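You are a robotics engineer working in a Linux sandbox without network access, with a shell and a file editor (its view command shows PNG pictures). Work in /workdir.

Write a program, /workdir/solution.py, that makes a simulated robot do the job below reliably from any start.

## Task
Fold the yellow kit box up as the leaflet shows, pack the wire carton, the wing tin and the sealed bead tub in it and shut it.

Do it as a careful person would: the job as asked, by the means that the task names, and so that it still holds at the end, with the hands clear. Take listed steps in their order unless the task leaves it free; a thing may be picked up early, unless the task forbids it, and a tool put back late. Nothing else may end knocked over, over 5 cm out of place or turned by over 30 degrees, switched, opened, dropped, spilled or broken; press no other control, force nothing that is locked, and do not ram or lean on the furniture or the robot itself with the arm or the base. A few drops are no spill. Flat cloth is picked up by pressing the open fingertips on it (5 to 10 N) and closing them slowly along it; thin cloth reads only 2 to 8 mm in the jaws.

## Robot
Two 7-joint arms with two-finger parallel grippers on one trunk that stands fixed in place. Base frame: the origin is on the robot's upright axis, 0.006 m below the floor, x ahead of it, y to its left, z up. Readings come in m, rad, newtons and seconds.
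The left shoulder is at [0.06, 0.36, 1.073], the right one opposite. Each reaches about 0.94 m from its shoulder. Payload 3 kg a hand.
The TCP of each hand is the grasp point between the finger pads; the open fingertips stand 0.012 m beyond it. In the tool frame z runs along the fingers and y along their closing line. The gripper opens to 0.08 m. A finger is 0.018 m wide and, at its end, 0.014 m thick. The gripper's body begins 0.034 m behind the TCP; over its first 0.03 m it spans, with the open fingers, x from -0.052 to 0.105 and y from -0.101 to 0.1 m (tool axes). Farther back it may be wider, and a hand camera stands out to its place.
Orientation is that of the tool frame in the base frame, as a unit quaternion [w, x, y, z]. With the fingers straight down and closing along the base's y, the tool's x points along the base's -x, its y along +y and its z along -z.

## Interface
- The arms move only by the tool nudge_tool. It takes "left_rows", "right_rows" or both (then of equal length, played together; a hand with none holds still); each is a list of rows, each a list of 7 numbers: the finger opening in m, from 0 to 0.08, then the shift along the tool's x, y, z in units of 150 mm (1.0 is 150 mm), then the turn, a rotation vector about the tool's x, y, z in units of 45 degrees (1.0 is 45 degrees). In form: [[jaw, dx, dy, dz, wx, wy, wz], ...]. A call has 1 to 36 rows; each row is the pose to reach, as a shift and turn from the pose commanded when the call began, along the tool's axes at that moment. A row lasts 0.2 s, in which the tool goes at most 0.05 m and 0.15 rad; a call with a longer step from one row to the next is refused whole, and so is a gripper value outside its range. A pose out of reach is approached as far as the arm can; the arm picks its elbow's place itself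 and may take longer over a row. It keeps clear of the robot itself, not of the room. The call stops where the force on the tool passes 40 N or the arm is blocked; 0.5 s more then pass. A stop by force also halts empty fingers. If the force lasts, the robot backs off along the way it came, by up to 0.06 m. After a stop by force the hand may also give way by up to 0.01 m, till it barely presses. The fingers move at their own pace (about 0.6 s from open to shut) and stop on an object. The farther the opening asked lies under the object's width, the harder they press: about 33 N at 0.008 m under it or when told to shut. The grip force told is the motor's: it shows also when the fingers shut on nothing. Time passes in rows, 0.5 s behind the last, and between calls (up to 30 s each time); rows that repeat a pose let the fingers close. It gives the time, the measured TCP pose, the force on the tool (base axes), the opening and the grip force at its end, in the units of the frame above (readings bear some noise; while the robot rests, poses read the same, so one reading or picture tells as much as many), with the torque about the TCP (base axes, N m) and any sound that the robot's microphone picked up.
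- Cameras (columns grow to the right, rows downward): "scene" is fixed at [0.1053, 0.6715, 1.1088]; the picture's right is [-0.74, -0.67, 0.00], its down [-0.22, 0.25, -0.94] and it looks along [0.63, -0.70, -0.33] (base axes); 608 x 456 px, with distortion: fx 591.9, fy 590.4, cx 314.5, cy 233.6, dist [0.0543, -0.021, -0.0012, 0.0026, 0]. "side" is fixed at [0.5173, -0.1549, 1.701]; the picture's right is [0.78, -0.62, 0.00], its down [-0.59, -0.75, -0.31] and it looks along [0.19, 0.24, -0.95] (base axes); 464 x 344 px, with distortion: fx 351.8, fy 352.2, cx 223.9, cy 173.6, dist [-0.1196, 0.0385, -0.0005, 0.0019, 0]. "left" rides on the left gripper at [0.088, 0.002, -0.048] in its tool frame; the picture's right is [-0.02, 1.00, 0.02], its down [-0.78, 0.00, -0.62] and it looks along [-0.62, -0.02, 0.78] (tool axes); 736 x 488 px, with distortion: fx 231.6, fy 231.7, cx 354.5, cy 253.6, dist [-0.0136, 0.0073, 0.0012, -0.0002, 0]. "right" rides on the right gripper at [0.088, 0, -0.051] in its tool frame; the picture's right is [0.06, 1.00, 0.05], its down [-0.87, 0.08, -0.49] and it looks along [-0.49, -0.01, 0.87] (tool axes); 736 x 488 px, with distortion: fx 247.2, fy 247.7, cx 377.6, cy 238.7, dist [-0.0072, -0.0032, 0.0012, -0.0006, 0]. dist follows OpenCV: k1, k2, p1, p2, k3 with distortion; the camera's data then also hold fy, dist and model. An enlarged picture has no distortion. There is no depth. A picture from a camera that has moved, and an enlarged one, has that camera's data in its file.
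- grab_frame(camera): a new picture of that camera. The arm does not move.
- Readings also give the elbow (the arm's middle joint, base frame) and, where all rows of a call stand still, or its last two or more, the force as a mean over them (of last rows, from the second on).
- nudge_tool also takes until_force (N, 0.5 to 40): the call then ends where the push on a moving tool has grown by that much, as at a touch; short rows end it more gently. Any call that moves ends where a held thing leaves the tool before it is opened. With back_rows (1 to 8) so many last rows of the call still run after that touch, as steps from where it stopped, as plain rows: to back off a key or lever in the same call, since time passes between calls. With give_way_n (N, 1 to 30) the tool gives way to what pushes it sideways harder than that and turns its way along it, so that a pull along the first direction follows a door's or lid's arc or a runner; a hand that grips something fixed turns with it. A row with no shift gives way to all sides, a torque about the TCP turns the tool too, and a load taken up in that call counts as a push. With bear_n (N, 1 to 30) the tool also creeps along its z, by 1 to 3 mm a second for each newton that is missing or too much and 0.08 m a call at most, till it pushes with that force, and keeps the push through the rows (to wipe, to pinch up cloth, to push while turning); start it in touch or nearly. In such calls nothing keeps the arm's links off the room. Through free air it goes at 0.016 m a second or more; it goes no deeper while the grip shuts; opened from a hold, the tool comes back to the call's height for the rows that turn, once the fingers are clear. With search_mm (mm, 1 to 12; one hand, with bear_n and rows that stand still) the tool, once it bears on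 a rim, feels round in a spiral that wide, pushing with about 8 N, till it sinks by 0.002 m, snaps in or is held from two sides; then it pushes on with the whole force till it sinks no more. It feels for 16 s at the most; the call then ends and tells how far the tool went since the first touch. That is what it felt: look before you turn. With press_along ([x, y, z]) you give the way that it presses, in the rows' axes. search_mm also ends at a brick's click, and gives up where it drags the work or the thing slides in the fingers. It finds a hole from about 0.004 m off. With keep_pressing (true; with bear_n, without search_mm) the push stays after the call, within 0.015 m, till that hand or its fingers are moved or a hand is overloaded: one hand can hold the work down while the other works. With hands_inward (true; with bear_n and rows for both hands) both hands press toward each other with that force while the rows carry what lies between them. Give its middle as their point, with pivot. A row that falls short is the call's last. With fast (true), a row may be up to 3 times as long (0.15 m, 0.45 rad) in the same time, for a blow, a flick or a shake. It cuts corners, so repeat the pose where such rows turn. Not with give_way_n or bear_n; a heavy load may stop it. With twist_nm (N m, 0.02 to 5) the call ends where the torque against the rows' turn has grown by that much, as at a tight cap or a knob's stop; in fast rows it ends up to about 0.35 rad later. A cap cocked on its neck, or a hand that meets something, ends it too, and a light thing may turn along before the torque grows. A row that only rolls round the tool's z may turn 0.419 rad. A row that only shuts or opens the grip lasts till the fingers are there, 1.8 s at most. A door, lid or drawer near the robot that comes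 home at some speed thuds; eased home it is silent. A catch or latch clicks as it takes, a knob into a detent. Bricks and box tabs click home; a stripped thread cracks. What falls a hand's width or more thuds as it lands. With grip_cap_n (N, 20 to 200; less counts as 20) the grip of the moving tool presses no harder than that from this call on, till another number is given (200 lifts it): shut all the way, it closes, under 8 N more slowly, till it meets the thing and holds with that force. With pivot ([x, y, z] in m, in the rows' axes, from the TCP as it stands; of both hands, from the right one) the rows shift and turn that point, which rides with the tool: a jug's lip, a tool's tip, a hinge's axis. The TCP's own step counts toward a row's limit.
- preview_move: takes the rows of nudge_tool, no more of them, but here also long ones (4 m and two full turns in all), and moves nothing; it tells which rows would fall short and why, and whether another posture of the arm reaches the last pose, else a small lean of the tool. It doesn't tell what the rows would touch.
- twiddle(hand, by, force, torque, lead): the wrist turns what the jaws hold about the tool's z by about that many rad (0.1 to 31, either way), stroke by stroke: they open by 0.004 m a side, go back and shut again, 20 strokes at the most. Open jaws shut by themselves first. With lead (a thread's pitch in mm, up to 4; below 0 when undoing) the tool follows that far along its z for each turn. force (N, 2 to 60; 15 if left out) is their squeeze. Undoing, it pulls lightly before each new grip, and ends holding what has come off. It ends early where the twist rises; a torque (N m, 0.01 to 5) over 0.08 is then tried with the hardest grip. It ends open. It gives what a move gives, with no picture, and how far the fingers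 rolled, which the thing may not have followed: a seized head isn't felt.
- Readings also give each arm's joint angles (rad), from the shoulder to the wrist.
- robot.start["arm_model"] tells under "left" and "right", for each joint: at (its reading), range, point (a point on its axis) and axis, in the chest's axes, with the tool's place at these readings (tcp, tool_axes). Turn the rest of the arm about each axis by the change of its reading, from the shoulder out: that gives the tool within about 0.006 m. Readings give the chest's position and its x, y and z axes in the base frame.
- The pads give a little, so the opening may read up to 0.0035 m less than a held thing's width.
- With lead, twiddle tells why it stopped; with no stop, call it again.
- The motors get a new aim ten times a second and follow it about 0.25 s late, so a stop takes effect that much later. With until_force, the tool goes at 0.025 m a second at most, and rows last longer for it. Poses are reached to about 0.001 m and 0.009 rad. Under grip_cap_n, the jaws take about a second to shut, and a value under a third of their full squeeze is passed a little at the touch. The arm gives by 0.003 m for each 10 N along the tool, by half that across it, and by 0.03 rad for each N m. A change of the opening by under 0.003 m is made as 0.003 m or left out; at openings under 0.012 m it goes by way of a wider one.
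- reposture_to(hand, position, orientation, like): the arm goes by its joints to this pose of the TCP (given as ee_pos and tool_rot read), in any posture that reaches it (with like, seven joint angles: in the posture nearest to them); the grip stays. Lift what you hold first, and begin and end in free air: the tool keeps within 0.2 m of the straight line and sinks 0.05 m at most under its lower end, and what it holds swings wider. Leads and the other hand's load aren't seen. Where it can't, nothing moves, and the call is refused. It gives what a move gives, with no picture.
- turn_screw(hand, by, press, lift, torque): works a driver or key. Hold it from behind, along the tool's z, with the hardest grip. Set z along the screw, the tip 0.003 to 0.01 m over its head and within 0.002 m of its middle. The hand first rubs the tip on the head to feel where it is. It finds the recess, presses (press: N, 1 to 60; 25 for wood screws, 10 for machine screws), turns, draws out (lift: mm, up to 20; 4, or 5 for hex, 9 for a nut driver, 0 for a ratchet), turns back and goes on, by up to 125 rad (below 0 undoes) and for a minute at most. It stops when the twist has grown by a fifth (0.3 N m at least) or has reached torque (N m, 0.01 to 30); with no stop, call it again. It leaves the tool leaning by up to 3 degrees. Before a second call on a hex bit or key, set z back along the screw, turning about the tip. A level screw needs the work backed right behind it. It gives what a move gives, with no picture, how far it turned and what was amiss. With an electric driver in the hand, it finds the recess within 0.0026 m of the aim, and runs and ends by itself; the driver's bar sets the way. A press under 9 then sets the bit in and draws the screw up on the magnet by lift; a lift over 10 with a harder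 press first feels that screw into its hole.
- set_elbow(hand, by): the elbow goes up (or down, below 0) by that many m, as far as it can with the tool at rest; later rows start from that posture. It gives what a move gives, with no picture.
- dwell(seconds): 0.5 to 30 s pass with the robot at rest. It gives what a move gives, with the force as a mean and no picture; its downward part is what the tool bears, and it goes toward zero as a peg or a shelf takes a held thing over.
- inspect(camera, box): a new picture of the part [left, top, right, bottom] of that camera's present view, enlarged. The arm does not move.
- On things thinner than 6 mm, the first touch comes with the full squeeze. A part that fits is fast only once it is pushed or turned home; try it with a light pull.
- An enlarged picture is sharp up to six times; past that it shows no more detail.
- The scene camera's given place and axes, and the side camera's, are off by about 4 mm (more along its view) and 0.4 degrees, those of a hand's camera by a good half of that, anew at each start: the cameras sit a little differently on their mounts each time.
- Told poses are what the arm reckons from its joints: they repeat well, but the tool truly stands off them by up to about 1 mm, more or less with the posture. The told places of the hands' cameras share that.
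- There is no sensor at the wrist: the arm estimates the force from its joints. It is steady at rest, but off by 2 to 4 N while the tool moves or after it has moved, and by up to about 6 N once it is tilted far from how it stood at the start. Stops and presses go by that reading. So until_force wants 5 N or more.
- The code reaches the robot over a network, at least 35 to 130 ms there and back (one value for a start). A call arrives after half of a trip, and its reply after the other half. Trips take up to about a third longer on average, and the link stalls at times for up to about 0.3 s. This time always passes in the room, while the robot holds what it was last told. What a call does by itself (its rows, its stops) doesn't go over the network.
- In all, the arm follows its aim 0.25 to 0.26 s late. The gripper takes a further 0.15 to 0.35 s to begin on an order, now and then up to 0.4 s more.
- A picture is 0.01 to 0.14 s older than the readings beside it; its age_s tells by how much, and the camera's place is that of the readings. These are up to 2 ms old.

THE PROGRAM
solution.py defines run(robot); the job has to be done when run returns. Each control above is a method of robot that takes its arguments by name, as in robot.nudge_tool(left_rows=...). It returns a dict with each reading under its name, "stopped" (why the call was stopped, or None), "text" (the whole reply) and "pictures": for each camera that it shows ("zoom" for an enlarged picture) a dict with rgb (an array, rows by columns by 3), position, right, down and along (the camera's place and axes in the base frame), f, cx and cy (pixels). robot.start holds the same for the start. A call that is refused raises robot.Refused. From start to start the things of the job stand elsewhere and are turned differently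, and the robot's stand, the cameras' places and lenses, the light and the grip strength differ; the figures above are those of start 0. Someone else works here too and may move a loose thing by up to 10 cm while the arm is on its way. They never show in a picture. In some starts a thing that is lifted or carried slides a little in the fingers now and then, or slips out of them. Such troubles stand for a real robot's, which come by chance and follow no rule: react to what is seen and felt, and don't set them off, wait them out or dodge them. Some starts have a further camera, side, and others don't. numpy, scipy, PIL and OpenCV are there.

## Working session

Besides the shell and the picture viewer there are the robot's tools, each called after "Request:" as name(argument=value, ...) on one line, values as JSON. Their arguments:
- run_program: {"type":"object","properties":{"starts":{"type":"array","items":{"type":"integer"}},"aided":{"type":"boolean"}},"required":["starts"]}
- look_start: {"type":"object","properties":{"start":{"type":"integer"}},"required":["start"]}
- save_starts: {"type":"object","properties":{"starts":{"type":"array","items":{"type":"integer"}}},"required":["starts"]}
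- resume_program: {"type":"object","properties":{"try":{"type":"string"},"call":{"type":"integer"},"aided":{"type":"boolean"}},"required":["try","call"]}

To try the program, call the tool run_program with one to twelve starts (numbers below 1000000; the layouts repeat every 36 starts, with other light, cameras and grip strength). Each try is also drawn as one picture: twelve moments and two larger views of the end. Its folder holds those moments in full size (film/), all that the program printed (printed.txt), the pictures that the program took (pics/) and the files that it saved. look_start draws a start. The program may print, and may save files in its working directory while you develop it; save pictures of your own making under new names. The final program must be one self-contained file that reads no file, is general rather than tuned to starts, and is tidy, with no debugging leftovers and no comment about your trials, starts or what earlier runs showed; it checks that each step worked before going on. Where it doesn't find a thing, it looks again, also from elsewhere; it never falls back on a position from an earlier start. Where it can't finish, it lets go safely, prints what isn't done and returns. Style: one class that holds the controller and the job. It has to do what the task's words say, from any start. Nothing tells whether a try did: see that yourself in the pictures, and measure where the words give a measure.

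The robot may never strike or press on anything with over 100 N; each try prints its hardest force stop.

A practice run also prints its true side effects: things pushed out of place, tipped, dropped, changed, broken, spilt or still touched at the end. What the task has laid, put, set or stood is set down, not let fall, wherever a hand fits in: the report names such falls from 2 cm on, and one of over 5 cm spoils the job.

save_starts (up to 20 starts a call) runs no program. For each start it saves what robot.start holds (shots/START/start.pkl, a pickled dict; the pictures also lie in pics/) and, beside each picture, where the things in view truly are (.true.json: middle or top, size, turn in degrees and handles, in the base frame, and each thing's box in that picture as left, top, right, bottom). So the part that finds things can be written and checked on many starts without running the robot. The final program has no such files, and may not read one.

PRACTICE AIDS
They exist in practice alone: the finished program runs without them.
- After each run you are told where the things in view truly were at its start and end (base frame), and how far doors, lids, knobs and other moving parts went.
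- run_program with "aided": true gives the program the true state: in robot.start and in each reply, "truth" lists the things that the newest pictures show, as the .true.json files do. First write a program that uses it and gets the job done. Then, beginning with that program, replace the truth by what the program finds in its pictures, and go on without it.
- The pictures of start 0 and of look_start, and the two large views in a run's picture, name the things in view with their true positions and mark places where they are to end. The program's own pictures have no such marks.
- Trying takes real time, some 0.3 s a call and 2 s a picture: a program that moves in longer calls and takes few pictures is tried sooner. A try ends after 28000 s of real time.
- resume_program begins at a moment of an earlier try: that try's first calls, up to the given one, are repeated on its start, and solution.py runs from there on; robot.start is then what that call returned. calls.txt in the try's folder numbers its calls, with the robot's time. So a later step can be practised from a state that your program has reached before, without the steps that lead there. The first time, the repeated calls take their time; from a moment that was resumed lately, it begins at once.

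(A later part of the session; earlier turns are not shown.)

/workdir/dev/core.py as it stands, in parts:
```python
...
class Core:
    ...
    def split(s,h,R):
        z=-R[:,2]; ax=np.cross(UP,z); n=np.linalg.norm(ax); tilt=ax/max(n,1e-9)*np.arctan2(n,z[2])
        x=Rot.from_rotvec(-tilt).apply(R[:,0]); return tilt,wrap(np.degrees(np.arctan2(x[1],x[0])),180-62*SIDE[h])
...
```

```bash
cd /workdir && sed -n '352,362p' runs/095_start26/full.txt | cut -c1-150; sed -n '353,363p' runs/095_start58/full.txt | cut -c1-150; grep -l "carry.*held thing left" runs/*/full.txt | tr '\n' ' '; cat dev/I; dev/I 095_start26 carton | tail -12;  dev/I 095_start58 carton | tail -12
```

```text
352 pack:961 hover r F1 o61.9 e0  
353 pack:961 hover r F3 o61.9  
354 pack:961 hover r F2 o61.9 e1  
355 pack:961 hover   
356 pack:962 go r F2 o61.9 e0  
357 pack:964 jaws r F2 o41.7 g21 e0  
358 pack:974 carry r F1 o41.7 g21 e0  
359 pack:974 carry r F1 o41.7 g20 e0  
360 pack:974 carry r F1 o31.6 e1 stopped in row 4 (right hand): the held thing left the tool; the commanded pose is now the measured one 
361 pack:974 carry r F1 o0.0 e0  
362 let_go:388 release l F3 o80.1 e0  
353 pack:961 hover r F2 o65.0 e1  
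354 pack:961 hover   
355 pack:962 go r F1 o65.0 e0  
356 pack:964 jaws r F1 o46.0 g20 e0  
357 pack:974 carry r F2 o46.0 g21 e0  
358 pack:974 carry r F1 o46.0 g21 e1  
359 pack:974 carry r F2 o46.0 g21 e0  
360 pack:974 carry r F2 o46.0 g21 e1  
361 pack:974 carry r F1 o35.4 e0 stopped in row 5 (right hand): the held thing left the tool; the commanded pose is now the measured one 
362 pack:974 carry r F1 o0.0 e0  
363 let_go:388 release l F1 o79.8 e0  
runs/066_start11/full.txt runs/080_start151/full.txt runs/086_start262/full.txt runs/093_start57/full.txt runs/094_start65/full.txt runs/095_start26/full.txt runs/095_start58/full.txt #!/usr/bin/env python3
"""I run thing: true places of a thing at each spot call"""
import pickle,glob,sys
last=None
for f in sorted(glob.glob(f'/workdir/runs/{sys.argv[1]}/[sl][po]o[tk]_*.pkl'),key=lambda f:f[-7:]):
    d=pickle.load(open(f,'rb')); o=[v for k,v in d['items'].items() if k.endswith(sys.argv[2])]
    if o and (x:=(o[0]['centre'],o[0]['yaw'],o[0]['tilt']))!=last: print(f[-7:-4],*x); last=x
007 [0.688, -0.078, 0.755] 152.0 0
373 [0.688, -0.077, 0.755] 164.0 0
410 [0.602, 0.158, 0.758] 66.0 0
473 [0.6, 0.12, 0.758] 65.0 0
581 [0.597, 0.064, 0.758] 66.0 0
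629 [0.616, 0.078, 0.758] 63.0 0
645 [0.603, 0.15, 0.758] 64.0 0
689 [0.611, 0.151, 0.758] 59.0 0
006 [0.744, -0.146, 0.757] -175.0 0
374 [0.69, -0.059, 0.757] -114.0 0
425 [0.591, 0.124, 0.76] -114.0 0
447 [0.591, 0.108, 0.76] -114.0 0
553 [0.593, 0.058, 0.76] -113.0 0
600 [0.606, 0.07, 0.76] -116.0 0
616 [0.591, 0.077, 0.76] -114.0 0
660 [0.595, 0.077, 0.76] -120.0 0
```

```bash
cd /workdir && cp dev/sol.py solution.py && python3 - <<'E'
import ast,re,random
s=open('solution.py').read(); t=ast.parse(s)
names=[n.name for n in ast.walk(t) if isinstance(n,ast.FunctionDef)]+[a.asname or a.name for n in ast.walk(t) if isinstance(n,(ast.Import,ast.ImportFrom)) for a in n.names]+[x.id for n in t.body if isinstance(n,ast.Assign) for g in n.targets for x in ast.walk(g) if isinstance(x,ast.Name)]
print('unused',[n for n in names if len(re.findall(r'\b%s\b'%n,s))<2])
print('max line',max(map(len,s.split('\n'))),'lines',s.count('\n'),[w for w in ('truth','open(','pickle','imwrite') if w in s], s.count('print('))
print(random.SystemRandom().sample(range(1000,1000000),4))
E
```

```text
unused ['run', '__init__']
max line 120 lines 1110 [] 1
[619267, 366436, 628072, 923728]
```

Request:
run_program(starts=[30,31,32,33,34,35,619267,366436,628072,923728])

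```text
start 30: the program ran to its end; ended at 1195 s after 594 calls; force stops 0; side effects: none; picture: runs/096_start30/film.png
truly, at the start (base frame, m): yellow kit box middle [0.664, 0.07, 0.751], turned -3.0 degrees; wire carton middle [0.753, -0.183, 0.759], turned 30.0 degrees; yellow kit box inside top [0.664, 0.072, 0.752], turned -3.0 degrees; wing tin middle [0.865, -0.095, 0.758], turned 139.0 degrees; sealed bead tub middle [0.635, -0.188, 0.759], turned -61.0 degrees; yellow kit box lid middle [0.673, 0.253, 0.751], turned to 0.0 degrees (shut 90.0, open 0.0); round punch middle [0.665, -0.271, 0.777], turned -86.0 degrees; yellow kit box back wall middle [0.669, 0.164, 0.751], turned to -0.0 degrees (shut 90.0, open 0.0); yellow kit box left lid wing middle [0.585, 0.261, 0.751], turned to 0.0 degrees (shut 90.0, open 0.0); round punch middle [0.708, -0.268, 0.777], turned -86.0 degrees; yellow kit box left back ear middle [0.57, 0.169, 0.751], turned to 0.0 degrees (shut 90.0, open 0.0); yellow kit box right lid wing middle [0.762, 0.251, 0.751], turned to 0.0 degrees (shut 90.0, open 0.0); yellow kit box lid flap middle [0.678, 0.338, 0.751], turned to 0.0 degrees (shut 90.0, open 0.0); yellow kit box right back ear middle [0.767, 0.158, 0.751], turned to 0.0 degrees (shut 90.0, open 0.0); round punch middle [0.75, -0.266, 0.777], turned -86.0 degrees; yellow kit box left side middle [0.565, 0.076, 0.751], turned to -0.0 degrees (shut 90.0, open 0.0)
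truly, at the end (base frame, m): yellow kit box middle [0.637, 0.023, 0.751], turned 61.0 degrees; wire carton middle [0.62, 0.052, 0.762], turned -111.0 degrees; yellow kit box inside top [0.636, 0.024, 0.752], turned 61.0 degrees; wing tin middle [0.674, 0.033, 0.761], turned -127.0 degrees; sealed bead tub middle [0.633, -0.002, 0.762], turned 33.0 degrees; round punch middle [0.665, -0.271, 0.777], turned -86.0 degrees; yellow kit box right back ear middle [0.602, 0.101, 0.774], turned to 89.5 degrees (shut 90.0, open 0.0); round punch middle [0.708, -0.268, 0.777], turned -86.0 degrees; guide plate middle [0.66, -0.433, 0.757], turned -75.0 degrees; yellow kit box back wall middle [0.574, 0.058, 0.774], turned to 87.3 degrees (shut 90.0, open 0.0); round punch middle [0.75, -0.266, 0.777], turned -86.0 degrees; yellow kit box right lid wing middle [0.667, 0.087, 0.778], turned to 95.2 degrees (shut 90.0, open 0.0); yellow kit box right side middle [0.674, 0.09, 0.774], turned to 89.3 degrees (shut 90.0, open 0.0); yellow kit box lid middle [0.631, 0.026, 0.795], turned to 93.6 degrees (shut 90.0, open 0.0); yellow kit box left side middle [0.601, -0.044, 0.774], turned to 89.4 degrees (shut 90.0, open 0.0); yellow kit box left back ear middle [0.553, 0.011, 0.774], turned to 89.4 degrees (shut 90.0, open 0.0)
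truly, parts that move: yellow kit box lid turns from 90 (shut) to 0 (open) degrees: 0 at the start, -2.4 to 93.6 on the way, 93.6 at the end; yellow kit box back wall turns from 90 (shut) to 0 (open) degrees: -0 at the start, -1.1 to 90.7 on the way, 87.3 at the end; yellow kit box left lid wing turns from 90 (shut) to 0 (open) degrees: 0 at the start, -1.8 to 161.4 on the way, 95.8 at the end; yellow kit box left back ear turns from 90 (shut) to 0 (open) degrees: 0 at the start, 0 to 159 on the way, 89.4 at the end; yellow kit box right lid wing turns from 90 (shut) to 0 (open) degrees: 0 at the start, 0 to 161.1 on the way, 95.2 at the end; yellow kit box lid flap turns from 90 (shut) to 0 (open) degrees: 0 at the start, -2.7 to 91.4 on the way, 86 at the end; yellow kit box right back ear turns from 90 (shut) to 0 (open) degrees: 0 at the start, 0 to 160.4 on the way, 89.5 at the end; yellow kit box left side turns from 90 (shut) to 0 (open) degrees: -0 at the start, -0 to 120.3 on the way, 89.4 at the end

start 31: the program ran to its end; ended at 1285 s after 654 calls; force stops 0; side effects: none; picture: runs/096_start31/film.png
truly, at the start (base frame, m): yellow kit box middle [0.726, 0.093, 0.75], turned -7.0 degrees; wire carton middle [0.857, -0.187, 0.757], turned 21.0 degrees; yellow kit box inside top [0.726, 0.094, 0.752], turned -7.0 degrees; wing tin middle [0.877, -0.064, 0.758], turned -132.0 degrees; sealed bead tub middle [0.667, -0.159, 0.759], turned -169.0 degrees; yellow kit box left lid wing middle [0.66, 0.288, 0.75], turned to 0.0 degrees (shut 90.0, open 0.0); yellow kit box left back ear middle [0.639, 0.197, 0.75], turned to 0.0 degrees (shut 90.0, open 0.0); yellow kit box lid middle [0.748, 0.275, 0.75], turned to 0.0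 degrees (shut 90.0, open 0.0); yellow kit box back wall middle [0.737, 0.186, 0.75], turned to -0.0 degrees (shut 90.0, open 0.0); yellow kit box lid flap middle [0.758, 0.358, 0.75], turned to 0.0 degrees (shut 90.0, open 0.0); round punch middle [0.643, -0.262, 0.777], turned -91.0 degrees; yellow kit box left side middle [0.627, 0.104, 0.75], turned to -0.0 degrees (shut 90.0, open 0.0); round punch middle [0.687, -0.263, 0.777], turned -91.0 degrees; yellow kit box right lid wing middle [0.836, 0.267, 0.75], turned to 0.0 degrees (shut 90.0, open 0.0); yellow kit box right back ear middle [0.835, 0.174, 0.75], turned to 0.0 degrees (shut 90.0, open 0.0); round punch middle [0.73, -0.264, 0.777], turned -91.0 degrees
truly, at the end (base frame, m): yellow kit box middle [0.674, 0.01, 0.75], turned 61.0 degrees; wire carton middle [0.655, 0.043, 0.76], turned 59.0 degrees; yellow kit box inside top [0.672, 0.011, 0.752], turned 61.0 degrees; wing tin middle [0.709, 0.011, 0.761], turned 60.0 degrees; sealed bead tub middle [0.666, -0.017, 0.762], turned -47.0 degrees; round punch middle [0.643, -0.262, 0.777], turned -91.0 degrees; round punch middle [0.687, -0.263, 0.777], turned -91.0 degrees; guide plate middle [0.639, -0.421, 0.756], turned -102.0 degrees; yellow kit box right back ear middle [0.638, 0.088, 0.773], turned to 89.5 degrees (shut 90.0, open 0.0); round punch middle [0.73, -0.264, 0.777], turned -91.0 degrees; yellow kit box back wall middle [0.61, 0.045, 0.773], turned to 87.3 degrees (shut 90.0, open 0.0); round punch middle [0.774, -0.265, 0.777], turned -91.0 degrees; punch stand middle [0.752, -0.265, 0.756], turned -91.0 degrees; yellow kit box right lid wing middle [0.704, 0.074, 0.777], turned to 96.0 degrees (shut 90.0, open 0.0); yellow kit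 box right side middle [0.711, 0.077, 0.773], turned to 89.2 degrees (shut 90.0, open 0.0); cutter die middle [0.749, -0.447, 0.775], turned -94.0 degrees
truly, parts that move: yellow kit box left lid wing turns from 90 (shut) to 0 (open) degrees: 0 at the start, -1.5 to 164.5 on the way, 97.9 at the end; yellow kit box left back ear turns from 90 (shut) to 0 (open) degrees: 0 at the start, 0 to 155.8 on the way, 89.4 at the end; yellow kit box lid turns from 90 (shut) to 0 (open) degrees: 0 at the start, -2.5 to 93.4 on the way, 93.4 at the end; yellow kit box back wall turns from 90 (shut) to 0 (open) degrees: -0 at the start, -1.3 to 90.6 on the way, 87.3 at the end; yellow kit box lid flap turns from 90 (shut) to 0 (open) degrees: 0 at the start, -2.6 to 91.4 on the way, 86.2 at the end; yellow kit box left side turns from 90 (shut) to 0 (open) degrees: -0 at the start, -0 to 119.7 on the way, 90.5 at the end; yellow kit box right lid wing turns from 90 (shut) to 0 (open) degrees: 0 at the start, 0 to 162.5 on the way, 96 at the end; yellow kit box right back ear turns from 90 (shut) to 0 (open) degrees: 0 at the start, -0.5 to 158 on the way, 89.5 at the end

start 32: the program ran to its end; ended at 1223 s after 593 calls; force stops 0; side effects: none; picture: runs/096_start32/film.png
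truly, at the start (base frame, m): yellow kit box middle [0.707, 0.137, 0.749], turned 9.0 degrees; wire carton middle [0.743, -0.159, 0.757], turned -168.0 degrees; yellow kit box inside top [0.707, 0.138, 0.75], turned 9.0 degrees; wing tin middle [0.839, -0.133, 0.755], turned -168.0 degrees; sealed bead tub middle [0.622, -0.084, 0.757], turned -136.0 degrees; round punch middle [0.614, -0.247, 0.78], turned -81.0 degrees; round punch middle [0.663, -0.24, 0.78], turned -81.0 degrees; round punch middle [0.712, -0.232, 0.78], turned -81.0 degrees; round punch middle [0.762, -0.225, 0.78], turned -81.0 degrees; yellow kit box left lid wing middle [0.592, 0.307, 0.749], turned to 0.0 degrees (shut 90.0, open 0.0); punch stand middle [0.737, -0.228, 0.756], turned -81.0 degrees; yellow kit box left back ear middle [0.596, 0.214, 0.749], turned to 0.0 degrees (shut 90.0, open 0.0); round punch middle [0.811, -0.217, 0.78], turned -81.0 degrees; yellow kit box left side middle [0.609, 0.122, 0.749], turned to -0.0 degrees (shut 90.0, open 0.0); guide plate middle [0.66, -0.411, 0.755], turned -93.0 degrees; yellow kit box lid middle [0.68, 0.318, 0.749], turned to 0.0 degrees (shut 90.0, open 0.0)
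truly, at the end (base frame, m): yellow kit box middle [0.626, 0.039, 0.749], turned 62.0 degrees; wire carton middle [0.609, 0.072, 0.76], turned -118.0 degrees; yellow kit box inside top [0.624, 0.04, 0.75], turned 62.0 degrees; wing tin middle [0.663, 0.043, 0.758], turned 57.0 degrees; sealed bead tub middle [0.623, 0.011, 0.761], turned -133.0 degrees; round punch middle [0.614, -0.247, 0.78], turned -81.0 degrees; round punch middle [0.663, -0.24, 0.78], turned -81.0 degrees; yellow kit box right back ear middle [0.589, 0.117, 0.772], turned to 89.5 degrees (shut 90.0, open 0.0); guide plate middle [0.66, -0.411, 0.755], turned -93.0 degrees; round punch middle [0.712, -0.232, 0.78], turned -81.0 degrees; yellow kit box back wall middle [0.561, 0.073, 0.772], turned to 87.3 degrees (shut 90.0, open 0.0); yellow kit box right lid wing middle [0.655, 0.104, 0.775], turned to 95.6 degrees (shut 90.0, open 0.0); yellow kit box right side middle [0.662, 0.107, 0.772], turned to 89.4 degrees (shut 90.0, open 0.0); round punch middle [0.762, -0.225, 0.78], turned -81.0 degrees; yellow kit box lid middle [0.619, 0.043, 0.792], turned to 94.0 degrees (shut 90.0, open 0.0); punch stand middle [0.737, -0.228, 0.756], turned -81.0 degrees
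truly, parts that move: yellow kit box left lid wing turns from 90 (shut) to 0 (open) degrees: 0 at the start, -1.3 to 162.8 on the way, 96.8 at the end; yellow kit box left back ear turns from 90 (shut) to 0 (open) degrees: 0 at the start, 0 to 158.2 on the way, 89.4 at the end; yellow kit box left side turns from 90 (shut) to 0 (open) degrees: -0 at the start, -0 to 119.8 on the way, 90.5 at the end; yellow kit box lid turns from 90 (shut) to 0 (open) degrees: 0 at the start, -2.6 to 94 on the way, 94 at the end; yellow kit box back wall turns from 90 (shut) to 0 (open) degrees: -0 at the start, -1.3 to 90.7 on the way, 87.3 at the end; yellow kit box right side turns from 90 (shut) to 0 (open) degrees: -0 at the start, -0 to 134.3 on the way, 89.4 at the end; yellow kit box right back ear turns from 90 (shut) to 0 (open) degrees: 0 at the start, 0 to 161.6 on the way, 89.5 at the end; yellow kit box front wall turns from 90 (shut) to 0 (open) degrees: -0 at the start, -0.1 to 91.4 on the way, 89.4 at the end

start 33: the program ran to its end; ended at 1301 s after 641 calls; force stops 0; side effects: none; picture: runs/096_start33/film.png
truly, at the start (base frame, m): yellow kit box middle [0.655, 0.092, 0.748], turned -22.0 degrees; wire carton middle [0.795, -0.095, 0.756], turned 112.0 degrees; yellow kit box inside top [0.656, 0.094, 0.75], turned -22.0 degrees; wing tin middle [0.726, -0.114, 0.755], turned -98.0 degrees; sealed bead tub middle [0.553, -0.087, 0.757], turned 82.0 degrees; yellow kit box left side middle [0.563, 0.129, 0.748], turned to -0.0 degrees (shut 90.0, open 0.0); yellow kit box left back ear middle [0.598, 0.216, 0.748], turned to 0.0 degrees (shut 90.0, open 0.0); yellow kit box left front ear middle [0.528, 0.039, 0.748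], turned to -0.0 degrees (shut 90.0, open 0.0); round punch middle [0.604, -0.205, 0.777], turned -86.0 degrees; round punch middle [0.651, -0.202, 0.777], turned -86.0 degrees; round punch middle [0.697, -0.199, 0.777], turned -86.0 degrees; yellow kit box left lid wing middle [0.642, 0.298, 0.748], turned to 0.0 degrees (shut 90.0, open 0.0); yellow kit box back wall middle [0.69, 0.18, 0.748], turned to -0.0 degrees (shut 90.0, open 0.0); round punch middle [0.743, -0.195, 0.777], turned -86.0 degrees; yellow kit box front wall middle [0.621, 0.005, 0.748], turned to -0.0 degrees (shut 90.0, open 0.0); punch stand middle [0.72, -0.197, 0.755], turned -86.0 degrees
truly, at the end (base frame, m): yellow kit box middle [0.616, 0.069, 0.748], turned 62.0 degrees; wire carton middle [0.598, 0.101, 0.759], turned -119.0 degrees; yellow kit box inside top [0.615, 0.07, 0.75], turned 62.0 degrees; wing tin middle [0.646, 0.083, 0.758], turned -30.0 degrees; sealed bead tub middle [0.608, 0.043, 0.76], turned 87.0 degrees; round punch middle [0.604, -0.205, 0.777], turned -86.0 degrees; yellow kit box right back ear middle [0.58, 0.146, 0.771], turned to 89.5 degrees (shut 90.0, open 0.0); round punch middle [0.651, -0.202, 0.777], turned -86.0 degrees; guide plate middle [0.607, -0.388, 0.754], turned -96.0 degrees; yellow kit box back wall middle [0.552, 0.103, 0.771], turned to 87.3 degrees (shut 90.0, open 0.0); round punch middle [0.697, -0.199, 0.777], turned -86.0 degrees; yellow kit box right lid wing middle [0.645, 0.133, 0.775], turned to 95.6 degrees (shut 90.0, open 0.0); yellow kit box right side middle [0.652, 0.137, 0.771], turned to 89.3 degrees (shut 90.0, open 0.0); yellow kit box lid middle [0.61, 0.072, 0.792], turned to 93.4 degrees (shut 90.0, open 0.0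); cutter die middle [0.73, -0.356, 0.774], turned -92.0 degrees; round punch middle [0.743, -0.195, 0.777], turned -86.0 degrees
truly, parts that move: yellow kit box left side turns from 90 (shut) to 0 (open) degrees: -0 at the start, -0 to 120.4 on the way, 90.9 at the end; yellow kit box left back ear turns from 90 (shut) to 0 (open) degrees: 0 at the start, 0 to 155.7 on the way, 89.4 at the end; yellow kit box left front ear turns from 90 (shut) to 0 (open) degrees: -0 at the start, -0 to 145.8 on the way, 89.6 at the end; yellow kit box left lid wing turns from 90 (shut) to 0 (open) degrees: 0 at the start, -0.8 to 164.6 on the way, 97.7 at the end; yellow kit box back wall turns from 90 (shut) to 0 (open) degrees: -0 at the start, -1.2 to 90.7 on the way, 87.3 at the end; yellow kit box front wall turns from 90 (shut) to 0 (open) degrees: -0 at the start, -0.3 to 91.4 on the way, 89.4 at the end; yellow kit box lid turns from 90 (shut) to 0 (open) degrees: 0 at the start, -2.5 to 93.4 on the way, 93.4 at the end; yellow kit box right side turns from 90 (shut) to 0 (open) degrees: -0 at the start, -0 to 135.1 on the way, 89.3 at the end

start 34: the program ran to its end; ended at 1234 s after 599 calls; force stops 0; side effects: none; picture: runs/096_start34/film.png
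truly, at the start (base frame, m): yellow kit box middle [0.704, 0.195, 0.751], turned -11.0 degrees; wire carton middle [0.76, -0.136, 0.758], turned 81.0 degrees; yellow kit box inside top [0.704, 0.196, 0.752], turned -11.0 degrees; wing tin middle [0.745, -0.017, 0.757], turned 34.0 degrees; sealed bead tub middle [0.827, -0.178, 0.76], turned 36.0 degrees; round punch middle [0.576, -0.183, 0.779], turned -108.0 degrees; round punch middle [0.62, -0.197, 0.779], turned -108.0 degrees; round punch middle [0.663, -0.211, 0.779], turned -108.0 degrees; round punch middle [0.706, -0.225, 0.779], turned -108.0 degrees; punch stand middle [0.685, -0.218, 0.757], turned -108.0 degrees; yellow kit box left side middle [0.607, 0.214, 0.751], turned to 0.0 degrees (shut 90.0, open 0.0); round punch middle [0.75, -0.239, 0.779], turned -108.0 degrees; yellow kit box left back ear middle [0.626, 0.306, 0.751], turned to 0.0 degrees (shut 90.0, open 0.0); yellow kit box left front ear middle [0.588, 0.119, 0.751], turned to -0.0 degrees (shut 90.0, open 0.0); round punch middle [0.793, -0.253, 0.779], turned -108.0 degrees; cutter die middle [0.651, -0.386, 0.776], turned -113.0 degrees
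truly, at the end (base frame, m): yellow kit box middle [0.618, 0.087, 0.751], turned 62.0 degrees; wire carton middle [0.599, 0.118, 0.761], turned 60.0 degrees; yellow kit box inside top [0.617, 0.088, 0.752], turned 62.0 degrees; wing tin middle [0.648, 0.097, 0.76], turned -30.0 degrees; sealed bead tub middle [0.608, 0.055, 0.763], turned 10.0 degrees; round punch middle [0.576, -0.183, 0.779], turned -108.0 degrees; round punch middle [0.62, -0.197, 0.779], turned -108.0 degrees; yellow kit box right back ear middle [0.582, 0.165, 0.774], turned to 89.5 degrees (shut 90.0, open 0.0); round punch middle [0.663, -0.211, 0.779], turned -108.0 degrees; guide plate middle [0.539, -0.429, 0.756], turned -105.0 degrees; yellow kit box back wall middle [0.554, 0.122, 0.773], turned to 87.3 degrees (shut 90.0, open 0.0); cutter die middle [0.651, -0.386, 0.776], turned -113.0 degrees; yellow kit box right lid wing middle [0.648, 0.152, 0.778], turned to 94.9 degrees (shut 90.0, open 0.0); round punch middle [0.706, -0.225, 0.779], turned -108.0 degrees; yellow kit box right side middle [0.655, 0.155, 0.773], turned to 89.3 degrees (shut 90.0, open 0.0); punch stand middle [0.685, -0.218, 0.757], turned -108.0 degrees
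truly, parts that move: yellow kit box left side turns from 90 (shut) to 0 (open) degrees: 0 at the start, 0 to 120.2 on the way, 89.7 at the end; yellow kit box left back ear turns from 90 (shut) to 0 (open) degrees: 0 at the start, 0 to 155.6 on the way, 89.4 at the end; yellow kit box left front ear turns from 90 (shut) to 0 (open) degrees: -0 at the start, -0 to 147.1 on the way, 89.6 at the end; yellow kit box left lid wing turns from 90 (shut) to 0 (open) degrees: 0 at the start, -0.9 to 166.7 on the way, 97 at the end; yellow kit box back wall turns from 90 (shut) to 0 (open) degrees: -0 at the start, -1.2 to 90.7 on the way, 87.3 at the end; yellow kit box right side turns from 90 (shut) to 0 (open) degrees: -0 at the start, -0 to 133.8 on the way, 89.3 at the end; yellow kit box right back ear turns from 90 (shut) to 0 (open) degrees: 0 at the start, 0 to 160.5 on the way, 89.5 at the end; yellow kit box front wall turns from 90 (shut) to 0 (open) degrees: -0 at the start, -0.1 to 91.3 on the way, 89.4 at the end

start 35: the program ran to its end; ended at 1190 s after 590 calls; force stops 0; side effects: none; picture: runs/096_start35/film.png
truly, at the start (base frame, m): yellow kit box middle [0.658, 0.295, 0.733], turned 42.0 degrees; wire carton middle [0.727, 0.057, 0.74], turned -158.0 degrees; yellow kit box inside top [0.657, 0.296, 0.735], turned 42.0 degrees; wing tin middle [0.613, 0.036, 0.74], turned 30.0 degrees; sealed bead tub middle [0.785, 0.078, 0.742], turned -133.0 degrees; yellow kit box left lid wing middle [0.467, 0.374, 0.733], turned to 0.0 degrees (shut 90.0, open 0.0); yellow kit box left back ear middle [0.522, 0.298, 0.733], turned to 0.0 degrees (shut 90.0, open 0.0); yellow kit box lid middle [0.535, 0.431, 0.733],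 turned to -0.0 degrees (shut 90.0, open 0.0); yellow kit box lid flap middle [0.479, 0.494, 0.733], turned to 0.0 degrees (shut 90.0, open 0.0); yellow kit box back wall middle [0.595, 0.365, 0.733], turned to -0.0 degrees (shut 90.0, open 0.0); round punch middle [0.648, -0.034, 0.762], turned -91.0 degrees; yellow kit box left side middle [0.584, 0.229, 0.733], turned to 0.0 degrees (shut 90.0, open 0.0); round punch middle [0.695, -0.035, 0.762], turned -91.0 degrees; yellow kit box right lid wing middle [0.599, 0.493, 0.733], turned to 0.0 degrees (shut 90.0, open 0.0); yellow kit box right back ear middle [0.669, 0.431, 0.733], turned to 0.0 degrees (shut 90.0, open 0.0); round punch middle [0.741, -0.035, 0.762], turned -91.0 degrees
truly, at the end (base frame, m): yellow kit box middle [0.62, 0.232, 0.733], turned 60.0 degrees; wire carton middle [0.604, 0.263, 0.743], turned 149.0 degrees; yellow kit box inside top [0.619, 0.232, 0.735], turned 60.0 degrees; wing tin middle [0.655, 0.234, 0.743], turned -121.0 degrees; sealed bead tub middle [0.612, 0.205, 0.745], turned -114.0 degrees; yellow kit box right back ear middle [0.586, 0.31, 0.756], turned to 89.5 degrees (shut 90.0, open 0.0); yellow kit box back wall middle [0.557, 0.267, 0.756], turned to 87.3 degrees (shut 90.0, open 0.0); yellow kit box right lid wing middle [0.651, 0.295, 0.76], turned to 96.4 degrees (shut 90.0, open 0.0); yellow kit box right side middle [0.658, 0.298, 0.756], turned to 89.3 degrees (shut 90.0, open 0.0); yellow kit box lid middle [0.614, 0.235, 0.777], turned to 93.5 degrees (shut 90.0, open 0.0); yellow kit box left back ear middle [0.536, 0.221, 0.756], turned to 89.4 degrees (shut 90.0, open 0.0); guide plate middle [0.674, -0.259, 0.738], turned -81.0 degrees; yellow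 kit box left lid wing middle [0.582, 0.173, 0.76], turned to 97.9 degrees (shut 90.0, open 0.0); round punch middle [0.648, -0.034, 0.762], turned -91.0 degrees; yellow kit box right front ear middle [0.704, 0.24, 0.756], turned to 89.6 degrees (shut 90.0, open 0.0); yellow kit box wall top middle [0.68, 0.198, 0.779], turned to 81.1 degrees (shut 90.0, open 0.0)
truly, parts that move: yellow kit box left lid wing turns from 90 (shut) to 0 (open) degrees: 0 at the start, -1.5 to 164.8 on the way, 97.9 at the end; yellow kit box left back ear turns from 90 (shut) to 0 (open) degrees: 0 at the start, 0 to 156.9 on the way, 89.4 at the end; yellow kit box lid turns from 90 (shut) to 0 (open) degrees: -0 at the start, -2.5 to 93.5 on the way, 93.5 at the end; yellow kit box lid flap turns from 90 (shut) to 0 (open) degrees: 0 at the start, -2.4 to 91.4 on the way, 86.1 at the end; yellow kit box back wall turns from 90 (shut) to 0 (open) degrees: -0 at the start, -1.1 to 90.7 on the way, 87.3 at the end; yellow kit box left side turns from 90 (shut) to 0 (open) degrees: 0 at the start, 0 to 119.8 on the way, 89.7 at the end; yellow kit box right lid wing turns from 90 (shut) to 0 (open) degrees: 0 at the start, 0 to 162.9 on the way, 96.4 at the end; yellow kit box right back ear turns from 90 (shut) to 0 (open) degrees: 0 at the start, 0 to 160.9 on the way, 89.5 at the end

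start 619267: the program ran to its end; ended at 1428 s after 711 calls; force stops 0; side effects: none; picture: runs/096_start619267/film.png
truly, at the start (base frame, m): yellow kit box middle [0.726, 0.093, 0.75], turned -7.0 degrees; wire carton middle [0.857, -0.187, 0.757], turned 21.0 degrees; yellow kit box inside top [0.726, 0.094, 0.752], turned -7.0 degrees; wing tin middle [0.877, -0.064, 0.758], turned -132.0 degrees; sealed bead tub middle [0.667, -0.159, 0.759], turned -169.0 degrees; yellow kit box left back ear middle [0.639, 0.197, 0.75], turned to 0.0 degrees (shut 90.0, open 0.0); yellow kit box left lid wing middle [0.66, 0.288, 0.75], turned to 0.0 degrees (shut 90.0, open 0.0); round punch middle [0.643, -0.262, 0.777], turned -91.0 degrees; yellow kit box left side middle [0.627, 0.104, 0.75], turned to -0.0 degrees (shut 90.0, open 0.0); round punch middle [0.687, -0.263, 0.777], turned -91.0 degrees; yellow kit box lid middle [0.748, 0.275, 0.75], turned to 0.0 degrees (shut 90.0, open 0.0); yellow kit box back wall middle [0.737, 0.186, 0.75], turned to -0.0 degrees (shut 90.0, open 0.0); round punch middle [0.73, -0.264, 0.777], turned -91.0 degrees; yellow kit box lid flap middle [0.758, 0.358, 0.75], turned to 0.0 degrees (shut 90.0, open 0.0); guide plate middle [0.639, -0.421, 0.756], turned -102.0 degrees; round punch middle [0.774, -0.265, 0.777], turned -91.0 degrees
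truly, at the end (base frame, m): yellow kit box middle [0.67, 0.011, 0.75], turned 61.0 degrees; wire carton middle [0.65, 0.044, 0.76], turned 60.0 degrees; yellow kit box inside top [0.668, 0.012, 0.752], turned 61.0 degrees; wing tin middle [0.698, 0.025, 0.761], turned 151.0 degrees; sealed bead tub middle [0.66, -0.016, 0.762], turned -47.0 degrees; round punch middle [0.643, -0.262, 0.777], turned -91.0 degrees; round punch middle [0.687, -0.263, 0.777], turned -91.0 degrees; guide plate middle [0.639, -0.421, 0.756], turned -102.0 degrees; yellow kit box right back ear middle [0.635, 0.089, 0.773], turned to 89.5 degrees (shut 90.0, open 0.0); round punch middle [0.73, -0.264, 0.777], turned -91.0 degrees; yellow kit box back wall middle [0.606, 0.046, 0.773], turned to 87.3 degrees (shut 90.0, open 0.0); round punch middle [0.774, -0.265, 0.777], turned -91.0 degrees; punch stand middle [0.752, -0.265, 0.756], turned -91.0 degrees; yellow kit box right lid wing middle [0.7, 0.075, 0.776], turned to 94.8 degrees (shut 90.0, open 0.0); yellow kit box right side middle [0.707, 0.078, 0.773], turned to 89.5 degrees (shut 90.0, open 0.0); cutter die middle [0.749, -0.447, 0.775], turned -94.0 degrees
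truly, parts that move: yellow kit box left back ear turns from 90 (shut) to 0 (open) degrees: 0 at the start, 0 to 157.5 on the way, 89.4 at the end; yellow kit box left lid wing turns from 90 (shut) to 0 (open) degrees: 0 at the start, -1 to 161.4 on the way, 96 at the end; yellow kit box left side turns from 90 (shut) to 0 (open) degrees: -0 at the start, -0 to 119.7 on the way, 91.1 at the end; yellow kit box lid turns from 90 (shut) to 0 (open) degrees: 0 at the start, -2.4 to 94.4 on the way, 94.4 at the end; yellow kit box back wall turns from 90 (shut) to 0 (open) degrees: -0 at the start, -1.4 to 90.7 on the way, 87.3 at the end; yellow kit box lid flap turns from 90 (shut) to 0 (open) degrees: 0 at the start, -2.3 to 91.4 on the way, 85.2 at the end; yellow kit box right side turns from 90 (shut) to 0 (open) degrees: -0 at the start, -0 to 134.9 on the way, 89.5 at the end; yellow kit box right back ear turns from 90 (shut) to 0 (open) degrees: 0 at the start, -0.7 to 161.1 on the way, 89.5 at the end

start 366436: the program ran to its end; ended at 1213 s after 586 calls; force stops 0; side effects: none; picture: runs/096_start366436/film.png
truly, at the start (base frame, m): yellow kit box middle [0.697, 0.12, 0.749], turned 31.0 degrees; wire carton middle [0.579, -0.126, 0.757], turned 96.0 degrees; yellow kit box inside top [0.696, 0.122, 0.751], turned 31.0 degrees; wing tin middle [0.771, -0.07, 0.757], turned 95.0 degrees; sealed bead tub middle [0.674, -0.064, 0.759], turned 91.0 degrees; round punch middle [0.616, -0.225, 0.777], turned -98.0 degrees; round punch middle [0.661, -0.231, 0.777], turned -98.0 degrees; yellow kit box lid flap middle [0.561, 0.35, 0.749], turned to 0.0 degrees (shut 90.0, open 0.0); yellow kit box lid middle [0.604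, 0.278, 0.749], turned to 0.0 degrees (shut 90.0, open 0.0); round punch middle [0.705, -0.237, 0.777], turned -98.0 degrees; yellow kit box left lid wing middle [0.526, 0.235, 0.749], turned to 0.0 degrees (shut 90.0, open 0.0); yellow kit box right lid wing middle [0.679, 0.325, 0.749], turned to 0.0 degrees (shut 90.0, open 0.0); yellow kit box back wall middle [0.649, 0.201, 0.749], turned to -0.0 degrees (shut 90.0, open 0.0); guide plate middle [0.606, -0.431, 0.755], turned -79.0 degrees; yellow kit box left back ear middle [0.564, 0.15, 0.749], turned to 0.0 degrees (shut 90.0, open 0.0); punch stand middle [0.727, -0.24, 0.756], turned -98.0 degrees
truly, at the end (base frame, m): yellow kit box middle [0.617, 0.039, 0.749], turned 61.0 degrees; wire carton middle [0.602, 0.072, 0.76], turned -30.0 degrees; yellow kit box inside top [0.616, 0.04, 0.751], turned 61.0 degrees; wing tin middle [0.648, 0.042, 0.76], turned 61.0 degrees; sealed bead tub middle [0.607, 0.013, 0.762], turned 94.0 degrees; round punch middle [0.616, -0.225, 0.777], turned -98.0 degrees; round punch middle [0.661, -0.231, 0.777], turned -98.0 degrees; yellow kit box right back ear middle [0.582, 0.117, 0.772], turned to 89.5 degrees (shut 90.0, open 0.0); guide plate middle [0.606, -0.431, 0.755], turned -79.0 degrees; round punch middle [0.705, -0.237, 0.777], turned -98.0 degrees; yellow kit box back wall middle [0.554, 0.075, 0.772], turned to 87.3 degrees (shut 90.0, open 0.0); yellow kit box right lid wing middle [0.648, 0.103, 0.777], turned to 95.7 degrees (shut 90.0, open 0.0); yellow kit box right side middle [0.655, 0.106, 0.772], turned to 89.2 degrees (shut 90.0, open 0.0); round punch middle [0.749, -0.243, 0.777], turned -98.0 degrees; punch stand middle [0.727, -0.24,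 0.756], turned -98.0 degrees; yellow kit box lid middle [0.611, 0.043, 0.794], turned to 93.4 degrees (shut 90.0, open 0.0)
truly, parts that move: yellow kit box lid flap turns from 90 (shut) to 0 (open) degrees: 0 at the start, -2.7 to 91.4 on the way, 86.2 at the end; yellow kit box lid turns from 90 (shut) to 0 (open) degrees: 0 at the start, -2.5 to 93.4 on the way, 93.4 at the end; yellow kit box left lid wing turns from 90 (shut) to 0 (open) degrees: 0 at the start, -1 to 164.6 on the way, 97.8 at the end; yellow kit box right lid wing turns from 90 (shut) to 0 (open) degrees: 0 at the start, 0 to 161.8 on the way, 95.7 at the end; yellow kit box back wall turns from 90 (shut) to 0 (open) degrees: -0 at the start, -1.4 to 90.7 on the way, 87.3 at the end; yellow kit box left back ear turns from 90 (shut) to 0 (open) degrees: 0 at the start, 0 to 156.1 on the way, 89.4 at the end; yellow kit box right side turns from 90 (shut) to 0 (open) degrees: -0 at the start, -0 to 134.7 on the way, 89.2 at the end; yellow kit box right back ear turns from 90 (shut) to 0 (open) degrees: 0 at the start, -0.1 to 159.7 on the way, 89.5 at the end

start 628072: the program ran to its end; ended at 1186 s after 572 calls; force stops 0; side effects: none; picture: runs/096_start628072/film.png
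truly, at the start (base frame, m): yellow kit box middle [0.682, 0.075, 0.747], turned -1.0 degrees; wire carton middle [0.741, -0.137, 0.754], turned 63.0 degrees; yellow kit box inside top [0.682, 0.077, 0.749], turned -1.0 degrees; wing tin middle [0.661, -0.159, 0.754], turned 122.0 degrees; sealed bead tub middle [0.562, -0.139, 0.756], turned 136.0 degrees; round punch middle [0.654, -0.277, 0.774], turned -73.0 degrees; round punch middle [0.613, -0.289, 0.774], turned -73.0 degrees; round punch middle [0.695, -0.265, 0.774], turned -73.0 degrees; round punch middle [0.571, -0.302, 0.774], turned -73.0 degrees; round punch middle [0.736, -0.253, 0.774], turned -73.0 degrees; punch stand middle [0.674, -0.271, 0.753], turned -73.0 degrees; round punch middle [0.777, -0.24, 0.774], turned -73.0 degrees; yellow kit box inner wall middle [0.678, -0.07, 0.747], turned to 0.0 degrees (shut 90.0, open 0.0); guide plate middle [0.609, -0.453, 0.753], turned -91.0 degrees; cutter die middle [0.721, -0.436, 0.771], turned -97.0 degrees; yellow kit box left back ear middle [0.585, 0.171, 0.747], turned to 0.0 degrees (shut 90.0, open 0.0)
truly, at the end (base frame, m): yellow kit box middle [0.617, 0.022, 0.747], turned 62.0 degrees; wire carton middle [0.599, 0.057, 0.757], turned 61.0 degrees; yellow kit box inside top [0.616, 0.023, 0.749], turned 62.0 degrees; wing tin middle [0.647, 0.035, 0.757], turned -29.0 degrees; sealed bead tub middle [0.61, -0.005, 0.759], turned 141.0 degrees; round punch middle [0.571, -0.302, 0.774], turned -73.0 degrees; round punch middle [0.613, -0.289, 0.774], turned -73.0 degrees; round punch middle [0.654, -0.277, 0.774], turned -73.0 degrees; yellow kit box right back ear middle [0.581, 0.099, 0.77], turned to 89.5 degrees (shut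 90.0, open 0.0); guide plate middle [0.609, -0.453, 0.753], turned -91.0 degrees; round punch middle [0.695, -0.265, 0.774], turned -73.0 degrees; punch stand middle [0.674, -0.271, 0.753], turned -73.0 degrees; yellow kit box back wall middle [0.553, 0.056, 0.77], turned to 87.3 degrees (shut 90.0, open 0.0); yellow kit box right lid wing middle [0.646, 0.086, 0.774], turned to 97.0 degrees (shut 90.0, open 0.0); round punch middle [0.736, -0.253, 0.774], turned -73.0 degrees; yellow kit box right side middle [0.654, 0.089, 0.77], turned to 89.3 degrees (shut 90.0, open 0.0)
truly, parts that move: yellow kit box inner wall turns from 90 (shut) to 0 (open) degrees: 0 at the start, -0.6 to 106.5 on the way, 95.3 at the end; yellow kit box left back ear turns from 90 (shut) to 0 (open) degrees: 0 at the start, 0 to 156.8 on the way, 89.4 at the end; yellow kit box left lid wing turns from 90 (shut) to 0 (open) degrees: 0 at the start, -1.1 to 166.2 on the way, 99 at the end; yellow kit box left side turns from 90 (shut) to 0 (open) degrees: -0 at the start, -0 to 119.7 on the way, 90.6 at the end; yellow kit box back wall turns from 90 (shut) to 0 (open) degrees: -0 at the start, -1.2 to 90.7 on the way, 87.3 at the end; yellow kit box right side turns from 90 (shut) to 0 (open) degrees: -0 at the start, -0 to 134.2 on the way, 89.3 at the end; yellow kit box right back ear turns from 90 (shut) to 0 (open) degrees: 0 at the start, 0 to 159.2 on the way, 89.5 at the end; yellow kit box front wall turns from 90 (shut) to 0 (open) degrees: -0 at the start, -0.1 to 91 on the way, 89.4 at the end

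start 923728: the program ran to its end; ended at 1219 s after 591 calls; force stops 0; side effects: none; picture: runs/096_start923728/film.png
truly, at the start (base frame, m): yellow kit box middle [0.712, 0.112, 0.746], turned 26.0 degrees; wire carton middle [0.738, -0.16, 0.754], turned -65.0 degrees; yellow kit box inside top [0.711, 0.114, 0.748], turned 26.0 degrees; wing tin middle [0.862, -0.097, 0.753], turned -153.0 degrees; sealed bead tub middle [0.613, -0.128, 0.756], turned -113.0 degrees; round punch middle [0.667, -0.233, 0.773], turned -85.0 degrees; round punch middle [0.709, -0.229, 0.773], turned -85.0 degrees; round punch middle [0.752, -0.225, 0.773], turned -85.0 degrees; guide plate middle [0.653, -0.392, 0.752], turned -89.0 degrees; yellow kit box left back ear middle [0.582, 0.154, 0.746], turned to 0.0 degrees (shut 90.0, open 0.0); yellow kit box left lid wing middle [0.552, 0.242, 0.746], turned to 0.0 degrees (shut 90.0, open 0.0); round punch middle [0.794, -0.221, 0.773], turned -85.0 degrees; punch stand middle [0.773, -0.223, 0.752], turned -85.0 degrees; yellow kit box lid middle [0.633, 0.278, 0.746], turned to 0.0 degrees (shut 90.0, open 0.0); yellow kit box back wall middle [0.671, 0.197, 0.746], turned to -0.0 degrees (shut 90.0, open 0.0); yellow kit box left side middle [0.623, 0.069, 0.746], turned to -0.0 degrees (shut 90.0, open 0.0)
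truly, at the end (base frame, m): yellow kit box middle [0.638, 0.028, 0.746], turned 61.0 degrees; wire carton middle [0.617, 0.065, 0.757], turned -29.0 degrees; yellow kit box inside top [0.636, 0.029, 0.748], turned 61.0 degrees; wing tin middle [0.663, 0.041, 0.756], turned -29.0 degrees; round punch middle [0.667, -0.233, 0.773], turned -85.0 degrees; guide plate middle [0.653, -0.392, 0.752], turned -89.0 degrees; yellow kit box right back ear middle [0.602, 0.106, 0.769], turned to 89.5 degrees (shut 90.0, open 0.0); round punch middle [0.709, -0.229, 0.773], turned -85.0 degrees; yellow kit box back wall middle [0.574, 0.063, 0.769], turned to 87.3 degrees (shut 90.0, open 0.0); yellow kit box right lid wing middle [0.668, 0.092, 0.773], turned to 94.7 degrees (shut 90.0, open 0.0); yellow kit box right side middle [0.675, 0.095, 0.769], turned to 89.3 degrees (shut 90.0, open 0.0); round punch middle [0.752, -0.225, 0.773], turned -85.0 degrees; yellow kit box lid middle [0.631, 0.031, 0.79], turned to 93.5 degrees (shut 90.0, open 0.0); yellow kit box left back ear middle [0.553, 0.016, 0.768], turned to 89.4 degrees (shut 90.0, open 0.0); yellow kit box left side middle [0.601, -0.039, 0.769], turned to 90.3 degrees (shut 90.0, open 0.0); yellow kit box left lid wing middle [0.6, -0.032, 0.773], turned to 96.2 degrees (shut 90.0, open 0.0)
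truly, parts that move: yellow kit box left back ear turns from 90 (shut) to 0 (open) degrees: 0 at the start, 0 to 155.7 on the way, 89.4 at the end; yellow kit box left lid wing turns from 90 (shut) to 0 (open) degrees: 0 at the start, -2 to 163.9 on the way, 96.2 at the end; yellow kit box lid turns from 90 (shut) to 0 (open) degrees: 0 at the start, -2.6 to 93.5 on the way, 93.5 at the end; yellow kit box back wall turns from 90 (shut) to 0 (open) degrees: -0 at the start, -1 to 90.6 on the way, 87.3 at the end; yellow kit box left side turns from 90 (shut) to 0 (open) degrees: -0 at the start, -0 to 119.8 on the way, 90.3 at the end; yellow kit box lid flap turns from 90 (shut) to 0 (open) degrees: 0 at the start, -3 to 91.4 on the way, 86 at the end; yellow kit box right lid wing turns from 90 (shut) to 0 (open) degrees: 0 at the start, 0 to 161.3 on the way, 94.7 at the end; yellow kit box right side turns from 90 (shut) to 0 (open) degrees: -0 at the start, -0 to 134.7 on the way, 89.3 at the end
```

```bash
cd /workdir; ls runs/096_start923728 runs/096_start923728/film; ls runs/096_start923728/pics | tail -14; head -c 900 runs/096_start923728/calls.txt; echo; wc -c runs/096_*/printed.txt; grep -c "held thing" runs/096_*/calls.txt
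```

```text
runs/096_start923728:
calls.txt
film
film.png
pics
printed.txt
solution.py

runs/096_start923728/film:
00_0s.png
01_46s.png
02_87s.png
03_115s.png
04_182s.png
05_280s.png
06_397s.png
07_559s.png
08_780s.png
09_919s.png
10_1075s.png
11_1219s.png
574_left.json
574_left.png
578_left.json
578_left.png
591_left.json
591_left.png
594_left.json
594_left.png
634_left.json
634_left.png
637_left.json
637_left.png
640_left.json
640_left.png
1 14.7 s reposture_to
2 19.2 s reposture_to
3 20.0 s nudge_tool
4 20.1 s grab_frame
5 25.2 s reposture_to
6 26.1 s nudge_tool
7 26.2 s grab_frame
8 28.7 s nudge_tool
9 31.2 s reposture_to
10 32.0 s nudge_tool
11 35.0 s nudge_tool
12 36.1 s nudge_tool
13 39.5 s reposture_to
14 40.9 s nudge_tool
15 41.0 s grab_frame
16 46.1 s reposture_to
17 47.0 s nudge_tool
18 47.1 s grab_frame
19 53.2 s reposture_to
20 54.1 s nudge_tool
21 54.2 s grab_frame
22 56.9 s reposture_to
23 59.6 s reposture_to
24 60.4 s nudge_tool
25 60.5 s grab_frame
26 60.8 s grab_frame
27 63.7 s reposture_to
28 64.5 s nudge_tool
29 64.6 s grab_frame
30 67.6 s reposture_to
31 69.2 s nudge_tool
32 71.8 s reposture_to
33 72.8 s nudge_tool
34 76.3 s nudge_tool
35 77.1 s nudge_tool
36 80.5 s reposture_to
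37 81.9 s nudge_tool
38 82.1 s grab_frame
39 87.2 s reposture_to
40 88.0 s nudge_tool
41 88.1 s grab_frame
42 90.8 s nudge_tool
0 runs/096_start30/printed.txt
0 runs/096_start31/printed.txt
0 runs/096_start32/printed.txt
0 runs/096_start33/printed.txt
0 runs/096_start34/printed.txt
0 runs/096_start35/printed.txt
0 runs/096_start366436/printed.txt
0 runs/096_start619267/printed.txt
0 runs/096_start628072/printed.txt
0 runs/096_start923728/printed.txt
0 total
runs/096_start30/calls.txt:0
runs/096_start31/calls.txt:0
runs/096_start32/calls.txt:0
runs/096_start33/calls.txt:0
runs/096_start34/calls.txt:0
runs/096_start35/calls.txt:0
runs/096_start366436/calls.txt:0
runs/096_start619267/calls.txt:0
runs/096_start628072/calls.txt:0
runs/096_start923728/calls.txt:0
```

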